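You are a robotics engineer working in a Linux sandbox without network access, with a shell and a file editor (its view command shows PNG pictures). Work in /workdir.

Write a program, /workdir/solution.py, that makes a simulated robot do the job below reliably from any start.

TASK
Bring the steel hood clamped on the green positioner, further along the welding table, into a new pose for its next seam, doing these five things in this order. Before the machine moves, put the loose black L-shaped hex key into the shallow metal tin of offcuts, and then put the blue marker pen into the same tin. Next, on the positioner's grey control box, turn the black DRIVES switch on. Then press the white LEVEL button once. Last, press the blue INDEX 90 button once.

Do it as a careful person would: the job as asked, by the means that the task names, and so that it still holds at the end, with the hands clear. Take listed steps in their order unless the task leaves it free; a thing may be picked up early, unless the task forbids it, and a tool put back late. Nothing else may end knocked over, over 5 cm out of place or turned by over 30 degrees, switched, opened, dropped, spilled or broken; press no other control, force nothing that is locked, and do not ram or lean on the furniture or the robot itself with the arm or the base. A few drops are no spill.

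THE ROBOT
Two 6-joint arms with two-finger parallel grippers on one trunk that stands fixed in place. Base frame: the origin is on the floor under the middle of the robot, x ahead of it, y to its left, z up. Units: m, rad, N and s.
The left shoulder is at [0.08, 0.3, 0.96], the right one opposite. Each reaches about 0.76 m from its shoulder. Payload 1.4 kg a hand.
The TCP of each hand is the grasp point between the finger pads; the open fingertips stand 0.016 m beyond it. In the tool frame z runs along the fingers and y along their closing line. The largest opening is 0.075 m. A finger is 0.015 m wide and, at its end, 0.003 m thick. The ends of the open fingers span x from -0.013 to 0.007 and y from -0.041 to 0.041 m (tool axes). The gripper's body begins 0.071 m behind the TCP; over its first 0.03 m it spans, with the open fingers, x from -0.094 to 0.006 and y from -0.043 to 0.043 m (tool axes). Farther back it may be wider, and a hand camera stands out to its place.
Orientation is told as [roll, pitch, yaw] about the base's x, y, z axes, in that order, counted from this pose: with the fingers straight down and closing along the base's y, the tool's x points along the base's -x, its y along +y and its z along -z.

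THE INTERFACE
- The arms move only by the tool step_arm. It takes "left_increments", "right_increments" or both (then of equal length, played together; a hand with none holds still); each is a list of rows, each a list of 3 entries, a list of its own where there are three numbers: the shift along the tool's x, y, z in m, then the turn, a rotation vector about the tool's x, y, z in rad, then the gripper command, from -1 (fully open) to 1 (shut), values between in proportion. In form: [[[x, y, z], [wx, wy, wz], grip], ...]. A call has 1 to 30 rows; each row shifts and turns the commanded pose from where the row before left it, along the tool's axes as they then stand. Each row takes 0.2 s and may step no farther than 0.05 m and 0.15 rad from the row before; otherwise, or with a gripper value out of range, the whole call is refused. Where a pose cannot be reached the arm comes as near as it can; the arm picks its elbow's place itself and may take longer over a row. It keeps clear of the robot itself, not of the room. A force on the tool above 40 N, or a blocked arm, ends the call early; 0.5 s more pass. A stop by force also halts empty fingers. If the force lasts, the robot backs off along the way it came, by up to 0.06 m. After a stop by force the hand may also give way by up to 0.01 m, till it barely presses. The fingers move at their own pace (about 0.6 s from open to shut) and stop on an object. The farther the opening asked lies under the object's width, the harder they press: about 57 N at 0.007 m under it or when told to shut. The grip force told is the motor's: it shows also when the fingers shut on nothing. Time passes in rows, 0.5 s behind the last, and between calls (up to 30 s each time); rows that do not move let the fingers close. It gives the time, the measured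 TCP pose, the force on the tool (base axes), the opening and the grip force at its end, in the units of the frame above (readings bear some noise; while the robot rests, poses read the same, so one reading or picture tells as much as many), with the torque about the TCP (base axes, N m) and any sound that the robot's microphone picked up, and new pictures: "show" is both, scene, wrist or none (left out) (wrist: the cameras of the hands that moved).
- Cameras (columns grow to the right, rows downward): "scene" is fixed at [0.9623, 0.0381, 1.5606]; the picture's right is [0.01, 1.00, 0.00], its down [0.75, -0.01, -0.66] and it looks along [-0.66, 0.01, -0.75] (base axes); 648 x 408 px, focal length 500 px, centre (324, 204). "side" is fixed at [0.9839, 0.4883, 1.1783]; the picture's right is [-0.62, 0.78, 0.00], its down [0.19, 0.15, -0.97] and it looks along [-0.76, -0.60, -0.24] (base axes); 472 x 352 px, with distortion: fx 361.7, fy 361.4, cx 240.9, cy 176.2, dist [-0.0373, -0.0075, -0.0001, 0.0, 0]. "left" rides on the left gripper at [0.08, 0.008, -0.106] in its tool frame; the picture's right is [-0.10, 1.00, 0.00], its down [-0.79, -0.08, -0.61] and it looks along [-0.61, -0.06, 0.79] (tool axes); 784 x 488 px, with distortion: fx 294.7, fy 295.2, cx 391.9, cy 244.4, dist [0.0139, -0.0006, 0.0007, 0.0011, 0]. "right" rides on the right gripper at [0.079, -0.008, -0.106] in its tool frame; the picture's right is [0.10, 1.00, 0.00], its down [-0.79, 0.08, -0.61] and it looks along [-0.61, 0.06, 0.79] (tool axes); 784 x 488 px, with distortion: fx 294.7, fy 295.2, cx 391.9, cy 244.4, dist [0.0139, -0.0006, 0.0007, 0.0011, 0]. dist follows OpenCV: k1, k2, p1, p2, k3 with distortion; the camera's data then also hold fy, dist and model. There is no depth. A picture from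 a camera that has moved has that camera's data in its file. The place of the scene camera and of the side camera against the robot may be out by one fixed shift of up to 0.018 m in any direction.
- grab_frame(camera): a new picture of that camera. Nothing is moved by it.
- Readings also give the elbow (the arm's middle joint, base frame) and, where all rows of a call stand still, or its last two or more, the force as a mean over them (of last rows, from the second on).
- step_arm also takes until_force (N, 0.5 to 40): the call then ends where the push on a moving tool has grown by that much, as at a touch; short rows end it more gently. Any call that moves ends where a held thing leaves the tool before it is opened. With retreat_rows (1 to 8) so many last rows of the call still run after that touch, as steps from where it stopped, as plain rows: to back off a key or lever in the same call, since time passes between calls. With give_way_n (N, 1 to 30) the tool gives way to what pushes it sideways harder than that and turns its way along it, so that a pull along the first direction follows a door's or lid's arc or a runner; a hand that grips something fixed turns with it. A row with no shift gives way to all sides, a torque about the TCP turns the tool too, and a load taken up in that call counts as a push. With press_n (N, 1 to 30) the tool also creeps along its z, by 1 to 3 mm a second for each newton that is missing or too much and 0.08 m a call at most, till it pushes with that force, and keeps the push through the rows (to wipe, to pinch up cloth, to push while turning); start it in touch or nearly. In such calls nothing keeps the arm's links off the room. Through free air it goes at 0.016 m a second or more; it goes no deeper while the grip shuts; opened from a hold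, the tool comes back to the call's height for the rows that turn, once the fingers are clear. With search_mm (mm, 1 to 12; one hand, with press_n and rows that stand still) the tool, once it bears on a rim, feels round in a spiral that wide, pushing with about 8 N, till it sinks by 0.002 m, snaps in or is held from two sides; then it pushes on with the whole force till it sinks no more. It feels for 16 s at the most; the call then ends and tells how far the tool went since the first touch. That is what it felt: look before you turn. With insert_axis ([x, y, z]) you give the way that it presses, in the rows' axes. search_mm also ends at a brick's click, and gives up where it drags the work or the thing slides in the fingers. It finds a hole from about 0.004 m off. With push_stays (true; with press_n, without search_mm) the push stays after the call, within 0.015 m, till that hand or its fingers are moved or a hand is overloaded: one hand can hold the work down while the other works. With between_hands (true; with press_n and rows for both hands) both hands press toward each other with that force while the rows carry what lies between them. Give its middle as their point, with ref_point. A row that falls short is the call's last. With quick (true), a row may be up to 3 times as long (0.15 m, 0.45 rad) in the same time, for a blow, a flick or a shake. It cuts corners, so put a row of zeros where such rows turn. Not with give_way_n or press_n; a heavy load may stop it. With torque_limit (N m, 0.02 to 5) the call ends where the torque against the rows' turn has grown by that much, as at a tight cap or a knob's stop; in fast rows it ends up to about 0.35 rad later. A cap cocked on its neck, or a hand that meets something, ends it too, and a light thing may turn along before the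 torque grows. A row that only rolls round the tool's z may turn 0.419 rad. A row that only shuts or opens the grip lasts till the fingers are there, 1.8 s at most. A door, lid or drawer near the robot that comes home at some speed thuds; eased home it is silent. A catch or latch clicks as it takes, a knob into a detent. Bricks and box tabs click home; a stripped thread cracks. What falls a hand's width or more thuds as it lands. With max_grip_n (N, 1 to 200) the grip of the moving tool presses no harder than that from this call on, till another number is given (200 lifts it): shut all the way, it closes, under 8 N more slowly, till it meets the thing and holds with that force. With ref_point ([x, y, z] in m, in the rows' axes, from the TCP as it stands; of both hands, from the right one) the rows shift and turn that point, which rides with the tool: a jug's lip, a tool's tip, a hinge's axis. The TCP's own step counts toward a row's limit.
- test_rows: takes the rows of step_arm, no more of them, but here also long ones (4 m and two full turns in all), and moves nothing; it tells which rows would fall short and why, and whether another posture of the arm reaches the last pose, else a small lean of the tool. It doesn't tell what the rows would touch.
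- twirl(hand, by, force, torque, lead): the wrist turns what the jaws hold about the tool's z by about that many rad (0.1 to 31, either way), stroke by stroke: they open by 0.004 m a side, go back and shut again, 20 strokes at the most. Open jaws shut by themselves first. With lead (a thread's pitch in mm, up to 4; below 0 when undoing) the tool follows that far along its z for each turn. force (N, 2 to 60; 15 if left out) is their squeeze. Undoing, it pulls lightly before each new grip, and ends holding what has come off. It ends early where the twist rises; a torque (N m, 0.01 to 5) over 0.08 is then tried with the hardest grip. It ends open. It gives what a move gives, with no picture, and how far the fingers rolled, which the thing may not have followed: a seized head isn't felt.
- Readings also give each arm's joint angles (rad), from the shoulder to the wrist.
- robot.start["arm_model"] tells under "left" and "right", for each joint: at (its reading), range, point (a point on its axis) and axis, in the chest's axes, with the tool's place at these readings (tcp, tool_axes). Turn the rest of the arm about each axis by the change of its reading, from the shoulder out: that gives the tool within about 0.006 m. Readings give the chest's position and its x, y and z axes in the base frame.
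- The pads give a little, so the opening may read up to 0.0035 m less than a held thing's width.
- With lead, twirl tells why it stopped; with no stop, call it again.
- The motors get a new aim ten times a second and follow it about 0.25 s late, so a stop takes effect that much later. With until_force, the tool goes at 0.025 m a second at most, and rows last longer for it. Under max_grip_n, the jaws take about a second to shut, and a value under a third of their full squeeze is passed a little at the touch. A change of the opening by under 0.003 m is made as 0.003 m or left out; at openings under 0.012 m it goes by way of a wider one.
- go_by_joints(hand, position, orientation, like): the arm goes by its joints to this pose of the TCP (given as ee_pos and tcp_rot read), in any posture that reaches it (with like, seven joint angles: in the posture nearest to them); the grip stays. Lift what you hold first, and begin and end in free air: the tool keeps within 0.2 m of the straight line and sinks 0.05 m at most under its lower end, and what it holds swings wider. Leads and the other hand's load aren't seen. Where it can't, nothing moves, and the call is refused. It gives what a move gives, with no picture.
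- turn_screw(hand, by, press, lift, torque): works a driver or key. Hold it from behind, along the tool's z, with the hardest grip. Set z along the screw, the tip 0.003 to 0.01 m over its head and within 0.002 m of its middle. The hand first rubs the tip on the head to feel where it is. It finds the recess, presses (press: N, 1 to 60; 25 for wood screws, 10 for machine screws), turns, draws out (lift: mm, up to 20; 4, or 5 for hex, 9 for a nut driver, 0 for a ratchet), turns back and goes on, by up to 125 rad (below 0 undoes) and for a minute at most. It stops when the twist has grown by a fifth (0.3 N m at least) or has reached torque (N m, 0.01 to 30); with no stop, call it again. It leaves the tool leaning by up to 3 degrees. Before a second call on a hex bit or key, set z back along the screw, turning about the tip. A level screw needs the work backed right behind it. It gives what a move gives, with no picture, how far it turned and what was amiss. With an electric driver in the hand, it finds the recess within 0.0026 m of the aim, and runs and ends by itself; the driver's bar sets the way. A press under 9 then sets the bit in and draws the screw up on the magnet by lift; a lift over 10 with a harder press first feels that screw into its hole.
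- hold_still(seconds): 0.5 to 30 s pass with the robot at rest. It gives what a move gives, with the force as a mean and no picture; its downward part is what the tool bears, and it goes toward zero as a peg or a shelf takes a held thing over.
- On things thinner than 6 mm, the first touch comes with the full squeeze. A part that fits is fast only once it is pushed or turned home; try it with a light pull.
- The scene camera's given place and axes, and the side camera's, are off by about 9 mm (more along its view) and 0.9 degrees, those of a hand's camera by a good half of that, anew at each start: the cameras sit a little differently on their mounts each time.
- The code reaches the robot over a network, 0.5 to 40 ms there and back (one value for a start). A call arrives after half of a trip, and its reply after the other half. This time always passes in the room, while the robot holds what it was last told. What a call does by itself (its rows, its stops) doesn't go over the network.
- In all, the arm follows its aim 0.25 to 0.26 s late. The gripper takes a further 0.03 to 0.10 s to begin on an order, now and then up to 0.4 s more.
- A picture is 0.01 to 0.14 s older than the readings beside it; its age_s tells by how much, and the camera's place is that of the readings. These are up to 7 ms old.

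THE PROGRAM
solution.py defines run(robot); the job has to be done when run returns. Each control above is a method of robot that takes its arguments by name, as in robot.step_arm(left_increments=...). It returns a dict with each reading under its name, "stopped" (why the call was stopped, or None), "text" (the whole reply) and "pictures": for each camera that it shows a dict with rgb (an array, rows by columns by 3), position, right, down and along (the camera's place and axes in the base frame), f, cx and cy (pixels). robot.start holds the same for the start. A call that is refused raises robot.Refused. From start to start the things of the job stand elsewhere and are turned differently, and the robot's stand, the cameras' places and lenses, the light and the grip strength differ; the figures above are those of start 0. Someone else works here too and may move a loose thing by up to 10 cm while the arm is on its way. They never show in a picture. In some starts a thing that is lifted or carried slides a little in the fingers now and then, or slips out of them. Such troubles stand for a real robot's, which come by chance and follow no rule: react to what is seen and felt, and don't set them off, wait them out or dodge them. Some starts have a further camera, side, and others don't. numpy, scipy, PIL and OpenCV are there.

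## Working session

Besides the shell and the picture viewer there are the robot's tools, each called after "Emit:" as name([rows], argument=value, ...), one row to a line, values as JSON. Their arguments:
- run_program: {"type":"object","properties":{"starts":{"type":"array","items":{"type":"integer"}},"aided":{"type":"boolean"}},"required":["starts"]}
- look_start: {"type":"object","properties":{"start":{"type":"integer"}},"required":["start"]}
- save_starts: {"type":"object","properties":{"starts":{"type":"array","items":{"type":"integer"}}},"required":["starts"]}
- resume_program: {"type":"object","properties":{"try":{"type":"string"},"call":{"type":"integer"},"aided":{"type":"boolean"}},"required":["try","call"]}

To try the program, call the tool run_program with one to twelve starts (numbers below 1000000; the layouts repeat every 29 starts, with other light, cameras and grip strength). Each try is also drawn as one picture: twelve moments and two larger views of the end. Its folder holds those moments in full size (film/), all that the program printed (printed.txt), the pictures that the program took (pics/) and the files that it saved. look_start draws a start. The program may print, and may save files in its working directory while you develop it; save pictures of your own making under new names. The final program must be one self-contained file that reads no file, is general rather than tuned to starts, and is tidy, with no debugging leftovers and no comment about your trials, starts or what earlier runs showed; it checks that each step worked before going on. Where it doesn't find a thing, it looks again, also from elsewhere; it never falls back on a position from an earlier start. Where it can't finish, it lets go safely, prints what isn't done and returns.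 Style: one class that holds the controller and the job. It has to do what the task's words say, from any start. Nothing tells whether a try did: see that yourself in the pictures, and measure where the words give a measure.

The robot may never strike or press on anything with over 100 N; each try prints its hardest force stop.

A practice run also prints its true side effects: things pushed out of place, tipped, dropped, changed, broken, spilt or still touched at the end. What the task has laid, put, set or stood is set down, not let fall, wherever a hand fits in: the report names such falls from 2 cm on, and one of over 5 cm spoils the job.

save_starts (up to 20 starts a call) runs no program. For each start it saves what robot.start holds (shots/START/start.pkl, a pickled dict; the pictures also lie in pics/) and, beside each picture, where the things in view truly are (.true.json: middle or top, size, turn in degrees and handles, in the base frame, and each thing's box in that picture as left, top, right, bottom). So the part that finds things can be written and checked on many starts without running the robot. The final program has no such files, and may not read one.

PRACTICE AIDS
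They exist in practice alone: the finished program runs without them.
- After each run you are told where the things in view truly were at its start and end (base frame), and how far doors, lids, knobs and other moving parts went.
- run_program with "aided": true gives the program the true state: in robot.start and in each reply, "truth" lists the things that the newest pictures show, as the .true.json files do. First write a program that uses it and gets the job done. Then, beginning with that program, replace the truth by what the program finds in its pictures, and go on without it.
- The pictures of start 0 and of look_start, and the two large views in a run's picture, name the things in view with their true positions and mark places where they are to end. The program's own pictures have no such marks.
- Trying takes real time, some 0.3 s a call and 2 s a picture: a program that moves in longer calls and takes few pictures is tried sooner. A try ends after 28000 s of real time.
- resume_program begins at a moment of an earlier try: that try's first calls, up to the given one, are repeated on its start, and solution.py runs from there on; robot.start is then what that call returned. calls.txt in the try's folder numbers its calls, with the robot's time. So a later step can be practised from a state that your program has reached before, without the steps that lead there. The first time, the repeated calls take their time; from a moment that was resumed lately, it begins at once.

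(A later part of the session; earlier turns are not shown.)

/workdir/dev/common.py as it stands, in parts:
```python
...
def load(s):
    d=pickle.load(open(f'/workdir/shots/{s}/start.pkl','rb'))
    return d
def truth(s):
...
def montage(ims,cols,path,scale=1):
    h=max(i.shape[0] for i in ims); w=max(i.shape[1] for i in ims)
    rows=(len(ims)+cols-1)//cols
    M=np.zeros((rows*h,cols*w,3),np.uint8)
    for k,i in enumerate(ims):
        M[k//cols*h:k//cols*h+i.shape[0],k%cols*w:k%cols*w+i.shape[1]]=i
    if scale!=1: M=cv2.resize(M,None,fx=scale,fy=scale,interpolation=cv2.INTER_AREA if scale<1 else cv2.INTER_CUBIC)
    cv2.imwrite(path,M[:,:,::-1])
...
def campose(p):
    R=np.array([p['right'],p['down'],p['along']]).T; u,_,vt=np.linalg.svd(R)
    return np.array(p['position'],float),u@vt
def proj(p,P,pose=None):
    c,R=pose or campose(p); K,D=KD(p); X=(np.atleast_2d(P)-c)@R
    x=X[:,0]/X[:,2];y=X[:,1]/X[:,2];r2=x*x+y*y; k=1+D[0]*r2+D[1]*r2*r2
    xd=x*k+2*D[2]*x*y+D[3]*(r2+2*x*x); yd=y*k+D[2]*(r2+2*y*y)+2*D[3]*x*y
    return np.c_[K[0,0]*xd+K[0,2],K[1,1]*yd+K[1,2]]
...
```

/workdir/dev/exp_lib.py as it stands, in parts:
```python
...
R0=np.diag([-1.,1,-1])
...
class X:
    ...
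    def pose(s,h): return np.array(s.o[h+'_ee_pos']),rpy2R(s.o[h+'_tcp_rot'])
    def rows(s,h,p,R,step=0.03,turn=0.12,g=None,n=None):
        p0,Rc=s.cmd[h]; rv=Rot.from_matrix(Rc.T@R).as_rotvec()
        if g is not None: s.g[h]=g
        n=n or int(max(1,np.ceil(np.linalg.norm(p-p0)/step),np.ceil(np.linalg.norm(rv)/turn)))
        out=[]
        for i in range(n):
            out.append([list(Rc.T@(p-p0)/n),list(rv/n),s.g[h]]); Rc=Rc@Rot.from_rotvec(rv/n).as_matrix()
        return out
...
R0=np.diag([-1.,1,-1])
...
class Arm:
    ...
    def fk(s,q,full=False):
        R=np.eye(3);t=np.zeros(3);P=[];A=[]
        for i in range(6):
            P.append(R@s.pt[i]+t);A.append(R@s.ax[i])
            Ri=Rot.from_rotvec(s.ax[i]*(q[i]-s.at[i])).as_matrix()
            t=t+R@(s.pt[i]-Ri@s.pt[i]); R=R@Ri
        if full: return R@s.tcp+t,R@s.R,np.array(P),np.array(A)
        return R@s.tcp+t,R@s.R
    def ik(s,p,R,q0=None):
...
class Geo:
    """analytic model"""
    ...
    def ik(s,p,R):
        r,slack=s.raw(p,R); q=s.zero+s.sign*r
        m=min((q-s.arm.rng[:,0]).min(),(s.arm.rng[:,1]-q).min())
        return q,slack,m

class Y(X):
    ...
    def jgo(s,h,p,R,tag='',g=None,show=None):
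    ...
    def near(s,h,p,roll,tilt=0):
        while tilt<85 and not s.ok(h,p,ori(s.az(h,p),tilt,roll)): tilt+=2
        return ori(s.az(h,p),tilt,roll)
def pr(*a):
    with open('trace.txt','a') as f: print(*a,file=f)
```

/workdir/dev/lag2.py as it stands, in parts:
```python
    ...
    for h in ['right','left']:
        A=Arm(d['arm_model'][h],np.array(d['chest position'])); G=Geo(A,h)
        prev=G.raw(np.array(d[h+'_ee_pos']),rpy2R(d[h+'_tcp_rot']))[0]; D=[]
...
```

```bash
cd /workdir; cp dev/exp_lib.py solution.py; cat >> solution.py <<'E'
def run(robot):
    x=Y(robot); h='right'; A=x.A[h]; G=x.G[h]
    for p,roll,tilt in (([0.45,-0.1,0.95],0,12),([0.64,-0.05,0.97],-90,50)):
        p=np.array(p); R=x.near(h,p+[0.02,0,0],roll,tilt); x.jgo(h,p,R,'go')
        q0=G.ik(p,R)[0]; q=q0.copy()
        for d in [0]+[6]*8+[-6]*14+[6]*10+[-40,40,-40,40,-50,-10,50,10,3,3,3]:
            q=q+d*1e-3*np.array([.4,1,1,1,.5,.5])
            pp,RR=A.fk(q); rows=x.rows(h,pp,RR,n=1+abs(d)//15); x.o=robot.step_arm(right_increments=rows); x.cmd[h]=(pp,RR)
            r=np.array(x.o[h+'_joint angles'])[A.idx]; r2=G.ik(*x.pose(h))[0]
            pr(d,'cmd',((q-q0)*1e3).round(),'read',((r-q0)*1e3).round(),'ik',((r2-q0)*1e3).round(),'F',x.o[h+'_wrist_force'])
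        x.o=robot.hold_still(seconds=3); pr('hold',((G.ik(*x.pose(h))[0]-q0)*1e3).round())
E
```

```text
(no output)
```

Emit:
run_program(starts=[0], aided=true)

```text
start 0: the program ran to its end; ended at 83 s after 92 calls; force stops 0; side effects: none; picture: runs/006_start0/film.png
truly, at the start (base frame, m): hex key middle [0.342, -0.185, 0.802], turned -116.0 degrees; offcut tin middle [0.333, 0.056, 0.822], turned -3.0 degrees; marker pen middle [0.439, 0.252, 0.809], turned -3.0 degrees; drives switch middle [0.676, 0.014, 0.875], turned to 0.0 degrees (shut 0.0, open 90.0); LEVEL button middle [0.596, 0.023, 0.871], slid to -0.0 (shut 0.0, open 0.004); INDEX 90 button middle [0.596, -0.07, 0.871], slid to -0.0 (shut 0.0, open 0.004); TURN button middle [0.596, -0.207, 0.871], slid to -0.0 (shut 0.0, open 0.004); pliers middle [0.602, 0.383, 0.808], turned 12.0 degrees; steel offcut middle [0.36, 0.078, 0.807], turned 21.0 degrees; TILT - button middle [0.596, -0.163, 0.871], slid to -0.0 (shut 0.0, open 0.004); steel offcut middle [0.305, 0.076, 0.807], turned -12.0 degrees; TILT + button middle [0.596, -0.116, 0.871], slid to -0.0 (shut 0.0, open 0.004); steel offcut middle [0.361, 0.036, 0.807], turned -23.0 degrees; steel offcut middle [0.306, 0.034, 0.807], turned -10.0 degrees; red emergency stop button middle [0.687, -0.192, 0.893], slid to 0.0 (shut 0.0, open 0.008); WELD POS button middle [0.596, -0.023, 0.871], slid to -0.0 (shut 0.0, open 0.004)
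truly, at the end (base frame, m): hex key middle [0.342, -0.185, 0.802], turned -116.0 degrees; offcut tin middle [0.333, 0.056, 0.822], turned -3.0 degrees; marker pen middle [0.439, 0.252, 0.809], turned -3.0 degrees; drives switch middle [0.676, 0.014, 0.875], turned to 0.0 degrees (shut 0.0, open 90.0); LEVEL button middle [0.596, 0.023, 0.871], slid to -0.0 (shut 0.0, open 0.004); INDEX 90 button middle [0.596, -0.07, 0.871], slid to -0.0 (shut 0.0, open 0.004); WELD POS button middle [0.596, -0.023, 0.871], slid to -0.0 (shut 0.0, open 0.004); TILT + button middle [0.596, -0.116, 0.871], slid to -0.0 (shut 0.0, open 0.004); TILT - button middle [0.596, -0.163, 0.871], slid to -0.0 (shut 0.0, open 0.004); red emergency stop button middle [0.687, -0.192, 0.893], slid to 0.0 (shut 0.0, open 0.008); TURN button middle [0.596, -0.207, 0.871], slid to -0.0 (shut 0.0, open 0.004); pliers middle [0.602, 0.383, 0.808], turned 12.0 degrees; steel offcut middle [0.36, 0.078, 0.807], turned 21.0 degrees; steel offcut middle [0.305, 0.076, 0.807], turned -12.0 degrees; steel offcut middle [0.361, 0.036, 0.807], turned -23.0 degrees; steel offcut middle [0.306, 0.034, 0.807], turned -10.0 degrees
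truly, parts that move: drives switch turns from 0 (shut) to 90 (open) degrees: 0 at the start, 0 to 0 on the way, 0 at the end; LEVEL button slides from 0 (shut) to 4 (open) mm: -0 at the start, -0 to -0 on the way, -0 at the end; INDEX 90 button slides from 0 (shut) to 4 (open) mm: -0 at the start, -0 to -0 on the way, -0 at the end; TURN button slides from 0 (shut) to 4 (open) mm: -0 at the start, -0 to -0 on the way, -0 at the end; TILT - button slides from 0 (shut) to 4 (open) mm: -0 at the start, -0 to -0 on the way, -0 at the end; TILT + button slides from 0 (shut) to 4 (open) mm: -0 at the start, -0 to -0 on the way, -0 at the end; red emergency stop button slides from 0 (shut) to 8 (open) mm: 0 at the start, 0 to 0 on the way, 0 at the end; WELD POS button slides from 0 (shut) to 4 (open) mm: -0 at the start, -0 to -0 on the way, -0 at the end
```

```bash
cd /workdir; cat runs/006_start0/trace.txt | sed 's/\.//g; s/  */ /g' | awk '{print}' | sed 's/ik \[[^]]*\]//; s/F .*//' | head -96; grep -m3 'read' runs/006_start0/trace.txt; tail -3 runs/006_start0/trace.txt
```

```text
1 go right t 21 pos [ 04487 -0098 09522] err mm [-13 2 22] deg [ 04 -03 02] 
0 cmd [0 0 0 0 0 0] read [ 3 -11 9 -5 -6 2]  
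6 cmd [2 6 6 6 3 3] read [ 3 -9 12 -3 -2 2]  
6 cmd [ 5 12 12 12 6 6] read [ 2 -4 16 5 -2 2]  
6 cmd [ 7 18 18 18 9 9] read [ 5 3 19 18 5 4]  
6 cmd [10 24 24 24 12 12] read [ 7 12 28 19 5 5]  
6 cmd [12 30 30 30 15 15] read [10 14 39 21 10 11]  
6 cmd [14 36 36 36 18 18] read [14 26 37 37 15 12]  
6 cmd [17 42 42 42 21 21] read [16 29 42 39 17 23]  
6 cmd [19 48 48 48 24 24] read [16 40 47 49 17 23]  
-6 cmd [17 42 42 42 21 21] read [16 38 47 42 18 23]  
-6 cmd [14 36 36 36 18 18] read [16 38 46 35 17 19]  
-6 cmd [12 30 30 30 15 15] read [14 35 42 21 17 16]  
-6 cmd [10 24 24 24 12 12] read [12 36 32 25 13 16]  
-6 cmd [ 7 18 18 18 9 9] read [12 29 25 18 15 16]  
-6 cmd [ 5 12 12 12 6 6] read [ 9 22 21 12 6 7]  
-6 cmd [2 6 6 6 3 3] read [ 9 19 11 12 8 7]  
-6 cmd [0 0 0 0 0 0] read [ 3 14 -2 9 1 5]  
-6 cmd [-2 -6 -6 -6 -3 -3] read [ 2 8 -7 4 1 4]  
-6 cmd [ -5 -12 -12 -12 -6 -6] read [ -0 -7 -2 -15 -4 -3]  
-6 cmd [ -7 -18 -18 -18 -9 -9] read [ -5 -16 2 -22 -6 -7]  
-6 cmd [-10 -24 -24 -24 -12 -12] read [ -7 -18 -21 -21 -8 -7]  
-6 cmd [-12 -30 -30 -30 -15 -15] read [ -7 -25 -19 -31 -11 -16]  
-6 cmd [-14 -36 -36 -36 -18 -18] read [-10 -26 -26 -31 -15 -16]  
6 cmd [-12 -30 -30 -30 -15 -15] read [-10 -33 -10 -40 -15 -16]  
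6 cmd [-10 -24 -24 -24 -12 -12] read [ -9 -32 -12 -29 -15 -10]  
6 cmd [ -7 -18 -18 -18 -9 -9] read [ -5 -32 -10 -28 -13 -10]  
6 cmd [ -5 -12 -12 -12 -6 -6] read [ -5 -28 -10 -17 -11 -10]  
6 cmd [-2 -6 -6 -6 -3 -3] read [ -5 -16 -2 -8 -8 -5]  
6 cmd [0 0 0 0 0 0] read [ -4 -11 -2 -2 -6 -3]  
6 cmd [2 6 6 6 3 3] read [-0 -5 12 -2 -1 -2]  
6 cmd [ 5 12 12 12 6 6] read [ 2 -2 12 9 -1 -0]  
6 cmd [ 7 18 18 18 9 9] read [ 3 0 26 9 3 -0]  
6 cmd [10 24 24 24 12 12] read [ 5 5 37 12 8 9]  
-40 cmd [ -6 -16 -16 -16 -8 -8] read [ -5 -7 -3 -19 -9 -9]  
40 cmd [10 24 24 24 12 12] read [ 9 8 21 19 10 9]  
-40 cmd [ -6 -16 -16 -16 -8 -8] read [ -2 -2 -10 -7 -6 -7]  
40 cmd [10 24 24 24 12 12] read [ 3 3 26 18 8 7]  
-50 cmd [-10 -26 -26 -26 -13 -13] read [ -7 -11 -19 -17 -9 -12]  
-10 cmd [-14 -36 -36 -36 -18 -18] read [-12 -23 -36 -26 -15 -16]  
50 cmd [ 6 14 14 14 7 7] read [ 2 3 11 7 1 -0]  
10 cmd [10 24 24 24 12 12] read [ 7 12 25 18 8 9]  
3 cmd [11 27 27 27 13 13] read [10 12 26 18 12 12]  
3 cmd [12 30 30 30 15 15] read [10 17 32 28 10 12]  
3 cmd [13 33 33 33 16 16] read [12 24 37 33 13 12]  
hold [12 24 37 34 14 12]
2 go right t 442 pos [ 06385 -00486 09788] err mm [-15 14 88] deg [-0 -1 01] 
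0 cmd [0 0 0 0 0 0] read [ 6 -18 6 -3 6 -2]  
6 cmd [2 6 6 6 3 3] read [ 4 -9 9 -3 2 -0]  
6 cmd [ 5 12 12 12 6 6] read [ 6 -0 9 -1 8 1]  
6 cmd [ 7 18 18 18 9 9] read [ 4 8 9 16 6 3]  
6 cmd [10 24 24 24 12 12] read [ 8 14 15 25 11 10]  
6 cmd [12 30 30 30 15 15] read [ 8 21 16 34 9 10]  
6 cmd [14 36 36 36 18 18] read [10 24 22 35 11 10]  
6 cmd [17 42 42 42 21 21] read [11 31 39 42 15 17]  
6 cmd [19 48 48 48 24 24] read [13 35 51 39 16 19]  
-6 cmd [17 42 42 42 21 21] read [13 35 51 40 16 19]  
-6 cmd [14 36 36 36 18 18] read [13 35 48 40 18 19]  
-6 cmd [12 30 30 30 15 15] read [13 35 46 32 15 15]  
-6 cmd [10 24 24 24 12 12] read [13 33 35 27 16 15]  
-6 cmd [ 7 18 18 18 9 9] read [11 31 34 18 11 12]  
-6 cmd [ 5 12 12 12 6 6] read [10 24 27 13 9 12]  
-6 cmd [2 6 6 6 3 3] read [10 19 16 0 4 8]  
-6 cmd [0 0 0 0 0 0] read [ 6 15 11 -1 4 7]  
-6 cmd [-2 -6 -6 -6 -3 -3] read [6 8 4 0 4 5]  
-6 cmd [ -5 -12 -12 -12 -6 -6] read [ 3 5 -3 -7 -3 -0]  
-6 cmd [ -7 -18 -18 -18 -9 -9] read [ 1 -0 -15 -10 -5 -4]  
-6 cmd [-10 -24 -24 -24 -12 -12] read [ -3 -4 -20 -21 -8 -6]  
-6 cmd [-12 -30 -30 -30 -15 -15] read [ -4 -7 -36 -19 -8 -9]  
-6 cmd [-14 -36 -36 -36 -18 -18] read [-10 -19 -36 -29 -19 -13]  
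6 cmd [-12 -30 -30 -30 -15 -15] read [-10 -19 -36 -26 -19 -13]  
6 cmd [-10 -24 -24 -24 -12 -12] read [-10 -19 -29 -19 -12 -11]  
6 cmd [ -7 -18 -18 -18 -9 -9] read [ -8 -19 -27 -19 -12 -11]  
6 cmd [ -5 -12 -12 -12 -6 -6] read [ -6 -18 -27 -12 -12 -11]  
6 cmd [-2 -6 -6 -6 -3 -3] read [ -4 -18 -8 -8 -6 -4]  
6 cmd [0 0 0 0 0 0] read [ -4 -18 -3 -7 -8 -4]  
6 cmd [2 6 6 6 3 3] read [ 1 -7 6 -3 1 5]  
6 cmd [ 5 12 12 12 6 6] read [ 1 -7 23 0 1 5]  
6 cmd [ 7 18 18 18 9 9] read [ 3 -0 27 13 1 8]  
6 cmd [10 24 24 24 12 12] read [ 4 3 34 13 6 8]  
-40 cmd [ -6 -16 -16 -16 -8 -8] read [ 3 -2 -24 -3 1 -2]  
40 cmd [10 24 24 24 12 12] read [ 6 3 27 16 8 8]  
-40 cmd [ -6 -16 -16 -16 -8 -8] read [ -1 -2 -12 -5 -3 -7]  
40 cmd [10 24 24 24 12 12] read [ 6 5 23 16 8 8]  
-50 cmd [-10 -26 -26 -26 -13 -13] read [ -3 -16 -27 -10 -6 -7]  
-10 cmd [-14 -36 -36 -36 -18 -18] read [ -6 -18 -41 -15 -10 -9]  
50 cmd [ 6 14 14 14 7 7] read [ 3 7 -5 13 1 3]  
10 cmd [10 24 24 24 12 12] read [ 6 14 11 28 9 10]  
3 cmd [11 27 27 27 13 13] read [ 8 17 16 28 9 8]  
3 cmd [12 30 30 30 15 15] read [ 8 19 27 28 9 10]  
3 cmd [13 33 33 33 16 16] read [ 8 21 28 34 9 10]  
hold [ 7 21 30 31 9 8]
0 cmd [0. 0. 0. 0. 0. 0.] read [  3. -11.   9.  -5.  -6.   2.] ik [  3. -10.   8.  -6.  -4.   2.] F [-1.0, -1.0, 0.3]
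6 cmd [2. 6. 6. 6. 3. 3.] read [ 3. -9. 12. -3. -2.  2.] ik [  3. -10.  12.  -3.  -2.   2.] F [-1.7, -0.9, 0.3]
6 cmd [ 5. 12. 12. 12.  6.  6.] read [ 2. -4. 16.  5. -2.  2.] ik [ 2. -3. 16.  6. -2.  1.] F [0.5, 0.3, 1.2]
3 cmd [12. 30. 30. 30. 15. 15.] read [ 8. 19. 27. 28.  9. 10.] ik [ 7. 20. 23. 30. 10.  9.] F [0.8, 0.5, 0.9]
3 cmd [13. 33. 33. 33. 16. 16.] read [ 8. 21. 28. 34.  9. 10.] ik [ 7. 21. 27. 33. 10.  9.] F [1.1, -0.3, 2.2]
hold [ 7. 21. 30. 31.  9.  8.]
```

```bash
cd /workdir/dev; cat > lag3.py <<'E'
from common import *; from kin import *; import re
d=load(0); A=Arm(d['arm_model']['right'],np.array(d['chest position'])); G=Geo(A,'right')
def ori(az,tilt,roll): return Rot.from_euler('ZYZ',[az,-tilt,roll],degrees=True).as_matrix()@R0
cfg=[([0.45,-0.1,0.95],0,12),([0.64,-0.05,0.97],-90,50)]; k=-1
for l in open('../runs/006_start0/trace.txt'):
    if ' go ' in l:
        k+=1; p,roll,t=cfg[k]; p=np.array(p); q0=G.ik(p,ori(np.degrees(np.arctan2(p[1]+0.3,p[0]+0.02-0.06)),t,roll))[0]; print(q0); continue
    if 'cmd' not in l: continue
    v=[np.array(s.replace(',',' ').split(),float) for s in re.findall(r'\[([^\]]*)\]',l)]
    a=A.fk(q0+v[0]*1e-3); b=A.fk(q0+v[2]*1e-3)
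    print(l.split()[0].rjust(3),((a[0]-p)*1e3).round(1),((b[0]-a[0])*1e3).round(1),(Rot.from_matrix(b[1]@a[1].T).as_rotvec()*1e3).round(),v[3]) if k==0 or 1 else 0
E
python lag3.py | sed 's/  */ /g' | awk 'NR<36 || (NR>46 && NR<80)'
```

```text
[0.4731 0.6529 1.061 1.2184 1.5749 0.0189]
 0 [-0. -0. -0.] [-1.1 1.7 2.2] [ 8. -5. 2.] [-1. -1. 0.3]
 6 [-2.8 -0.9 -4.1] [0.4 1.6 5.2] [ 13. -15. 3.] [-1.7 -0.9 0.3]
 6 [-5.8 -1.4 -8.1] [0.8 0.2 5.2] [ 14. -12. 3.] [0.5 0.3 1.2]
 6 [ -8.6 -2.3 -12. ] [ 0.7 -0.7 5.7] [ 9. -11. 5.] [-0.2 -0.6 1.6]
 6 [-11.7 -2.9 -15.9] [ 0.5 -0.2 3.8] [11. -9. 5.] [-3.9 -2.1 -1.5]
 6 [-14.6 -3.8 -19.6] [0.5 0.2 4.7] [ 12. -12. 4.] [-2.7 -2.4 -0.3]
 6 [-17.5 -4.8 -23.4] [-0. -0.2 4.1] [ 7. -8. 4.] [-1.9 -1.8 0. ]
 6 [-20.7 -5.5 -27. ] [1.9 0.4 5.1] [ 12. -14. -3.] [3.7 2.1 1.9]
 6 [-23.6 -6.6 -30.6] [0.5 0.1 3.9] [10. -5. -2.] [-2.6 -2.2 -1.3]
 -6 [-20.7 -5.5 -27. ] [-1.2 -0.5 -0. ] [ 2. 3. -3.] [-2.6 -0.4 0. ]
 -6 [-17.5 -4.8 -23.4] [-1.8 -0.8 -3.4] [-4. 9. -2.] [1.5 0.8 0.6]
 -6 [-14.6 -3.8 -19.6] [-0.7 0.1 -5.2] [-6. 6. -1.] [6.6 3.6 1. ]
 -6 [-11.7 -2.9 -15.9] [-1.9 -0.6 -6.8] [-10. 16. -4.] [-2.7 -1. -3.2]
 -6 [ -8.6 -2.3 -12. ] [-1.7 0.2 -6.4] [-12. 13. -4.] [5.6 2.9 0.7]
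 -6 [-5.8 -1.4 -8.1] [-2.6 0.5 -6.5] [-10. 16. 3.] [ 1.2 1.2 -1.1]
 -6 [-2.8 -0.9 -4.1] [-3.5 0.5 -6.5] [-15. 21. 3.] [ 0.5 0.9 -1. ]
 -6 [-0. -0. -0.] [-2.2 0.6 -5.2] [-10. 16. -2.] [4.5 1.2 1.2]
 -6 [2.7 0.8 4.1] [-2.5 0.2 -5.9] [-13. 19. -3.] [-2.3 -1.8 -2.3]
 -6 [5.7 1.2 8.3] [-1.9 1.3 -4.8] [-6. 8. 2.] [1.4 1.4 0.2]
 -6 [ 8.3 2. 12.6] [-2.3 -1.6 -6.5] [-12. 13. -1.] [ 0. 0.8 -1.1]
 -6 [11.2 2.3 16.9] [-1.4 0.3 -3.9] [-8. 10. -3.] [8.1 5.9 2.4]
 -6 [13.8 3. 21.3] [-2.1 0.4 -5.4] [-9. 11. 4.] [5. 2.5 1.8]
 -6 [16.3 3.7 25.8] [-3.6 -0.2 -7.4] [-13. 22. 0.] [-2.1 -0.7 -2.8]
 6 [13.8 3. 21.3] [-1.5 0.2 -3.7] [-2. 4. 3.] [9.6 5.8 3.2]
 6 [11.2 2.3 16.9] [-1.3 0.3 0. ] [ 3. -1. 1.] [-4.2 -2.6 -2.2]
 6 [ 8.3 2. 12.6] [0.3 1.1 3.8] [ 9. -13. 4.] [5.3 1.6 4. ]
 6 [5.7 1.2 8.3] [0.9 0.8 6.5] [ 13. -16. 5.] [0.5 0.1 1. ]
 6 [2.7 0.8 4.1] [ 0. -0.8 2.8] [ 6. -5. -1.] [-8.4 -5.4 -4.1]
 6 [-0. -0. -0.] [ 1. -0. 4.9] [10. -8. 2.] [ 0.5 -0.8 0.9]
 6 [-2.8 -0.9 -4.1] [ 1. -0.4 3.6] [ 9. -10. 3.] [-4.8 -1.5 -0.8]
 6 [-5.8 -1.4 -8.1] [ 1.2 -0.2 5.7] [ 11. -14. 5.] [-2.9 -1.4 0.3]
 6 [ -8.6 -2.3 -12. ] [ 1.5 -0.3 5.4] [ 14. -16. 6.] [-4.8 -2.6 -0.4]
 6 [-11.7 -2.9 -15.9] [ 1. -1.1 4.5] [ 12. -14. -1.] [2.7 1.8 3.5]
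-40 [ 7.4 1.9 11.2] [-1.9 -0.3 -6.7] [-7. 16. 2.] [8.4 5. 2.9]
 0 [ 0. -0. -0.] [-1.5 1.1 8.4] [ -1. -15. 1.] [0.7 0.9 1.4]
 6 [-2.1 0.1 -7.3] [0.1 1.5 9.7] [ 4. -22. 6.] [-1.8 -0.3 1.6]
 6 [ -4.5 0.7 -14.6] [ 2.4 0.5 10.5] [ 4. -27. 2.] [-0.3 0. 2.1]
 6 [ -6.7 0.8 -21.8] [ 2.2 -0.7 9.1] [ 3. -19. 4.] [1.9 0.8 1.2]
 6 [ -9.3 1.4 -29. ] [ 2.4 -1.2 10.1] [ 3. -19. -0.] [0.8 0.1 0.9]
 6 [-11.8 1.3 -36.1] [ 2.7 -1.3 10.2] [ 6. -17. 3.] [0.2 0.2 1.1]
 6 [-14.3 1.2 -43.2] [ 3.6 -0.8 13.6] [ 8. -26. 6.] [4.4 0.6 1.8]
 6 [-17.2 1.6 -50.2] [ 2.2 -2.1 7.8] [ 6. -12. 1.] [-9.2 -3.4 -0.9]
 6 [-19.9 1.5 -57.2] [ 2. -2. 8.2] [ 9. -17. 2.] [ 1.4 -1.1 1.9]
 -6 [-17.2 1.6 -50.2] [-0.8 -2. 1.3] [ 3. -0. 1.] [-2.3 -1.4 0. ]
 -6 [-14.3 1.2 -43.2] [-2.6 -1.7 -4.3] [-5. 12. -2.] [-4.8 -1.8 -2.4]
 -6 [-11.8 1.3 -36.1] [-3.7 -1.3 -9.1] [-8. 21. 1.] [-2.5 -2.6 -1.8]
 -6 [ -9.3 1.4 -29. ] [-2.6 -0.5 -9.9] [-9. 20. -4.] [6.3 2.4 0.2]
 -6 [ -6.7 0.8 -21.8] [ -3.3 0.3 -14. ] [-10. 25. 0.] [ 5.2 1.6 -1.9]
 -6 [ -4.5 0.7 -14.6] [ -3.7 0.4 -13.6] [-7. 27. -2.] [-3.5 -0.9 -2. ]
 -6 [-2.1 0.1 -7.3] [ -2.5 3.4 -11.3] [-4. 19. 2.] [ 3.7 1.4 -3.4]
 -6 [ 0. -0. -0.] [ -2.3 1.9 -13.2] [-6. 24. -2.] [ 3.5 0.7 -2. ]
 -6 [ 2. -0.2 7.3] [ -3.3 2.2 -13.8] [-10. 29. -3.] [ 3.4 2.1 -1.8]
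 -6 [ 4.1 -1. 14.7] [ -3.2 2.3 -15. ] [-9. 30. -0.] [ 1.2 0.5 -1.2]
 -6 [ 5.9 -1.2 22.1] [ -2.4 3.4 -13.4] [-8. 27. 2.] [ 6.9 1.8 -0.3]
 -6 [ 7.8 -2.1 29.6] [ -1.4 2.9 -15.2] [-7. 30. -1.] [ 2. 1. -1.4]
 -6 [ 9.4 -2.4 37.1] [ -0.5 2.8 -13. ] [-8. 26. -2.] [ 1.8 1.2 -1.6]
 -6 [10.9 -2.8 44.6] [ -0.9 1.9 -11.3] [-3. 23. 2.] [ 1.2 1.6 -1.8]
 6 [ 9.4 -2.4 37.1] [-0.2 2.5 -4.1] [-0. 8. 5.] [ 2.7 0.3 -0.3]
 6 [ 7.8 -2.1 29.6] [ 0.6 -0.3 -1.7] [-1. 5. -0.] [6.2 2.7 1.9]
 6 [ 5.9 -1.2 22.1] [ 1.8 -0.2 5.5] [ 4. -11. 2.] [5.3 1.7 1.6]
 6 [ 4.1 -1. 14.7] [ 2.2 -0.1 10.6] [ 7. -20. 6.] [0.4 1.3 1.8]
 6 [ 2. -0.2 7.3] [ 1.1 -1.6 9.8] [ 8. -16. -1.] [ 1.2 -0.4 2.8]
 6 [ 0. -0. -0.] [ 2. -2.1 13.2] [ 8. -26. 3.] [-1.4 -0.8 0. ]
 6 [-2.1 0.1 -7.3] [ 1.9 -0.8 10.7] [ 9. -22. -1.] [-2.8 -1.4 1.6]
 6 [ -4.5 0.7 -14.6] [ 0.8 -2.8 9.3] [ 8. -18. -1.] [-4.5 -1.5 0.1]
 6 [ -6.7 0.8 -21.8] [-0.2 -1.8 9.2] [ 10. -13. 2.] [-4.1 -2.8 0.6]
 6 [ -9.3 1.4 -29. ] [ 1. -2.6 10.9] [ 9. -22. 1.] [-7.3 -2.8 -0.1]
```

```bash
cd /workdir/dev; cat > objv.py <<'E'
from common import *
# close rectified views of key and marker from hand cameras at the start
ks=[];ms=[]
for s in range(40):
    d=load(s); T=truth(s)
    for h in ('left','right'):
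        p=d['pictures'][h]
        for name,L,z in (('hex key',ks,0.8025),('marker pen',ms,0.809)):
            if name not in T: continue
            c=np.array(T[name]['centre']); u=proj(p,c)[0]; dist=np.linalg.norm(c-campose(p)[0])
            if 90<u[0]<700 and 50<u[1]<190:
                a=np.radians(T[name]['yaw']); X,Y=np.meshgrid(np.arange(-0.09,0.09,0.00035),np.arange(0.04,-0.04,-0.00035))
                P=np.c_[c[0]+X.ravel()*np.cos(a)-Y.ravel()*np.sin(a),c[1]+X.ravel()*np.sin(a)+Y.ravel()*np.cos(a),np.full(X.size,z)]
                uv=proj(p,P).astype(np.float32); L.append((dist,cv2.remap(p['rgb'],uv[:,0].reshape(X.shape),uv[:,1].reshape(X.shape),cv2.INTER_CUBIC)))
ks.sort(key=lambda a:a[0]); ms.sort(key=lambda a:a[0]); print(len(ks),len(ms))
montage([a[1] for a in ks[:6]+ms[:6]],3,'z.png')
E
python objv.py
```

```text
11 13
```

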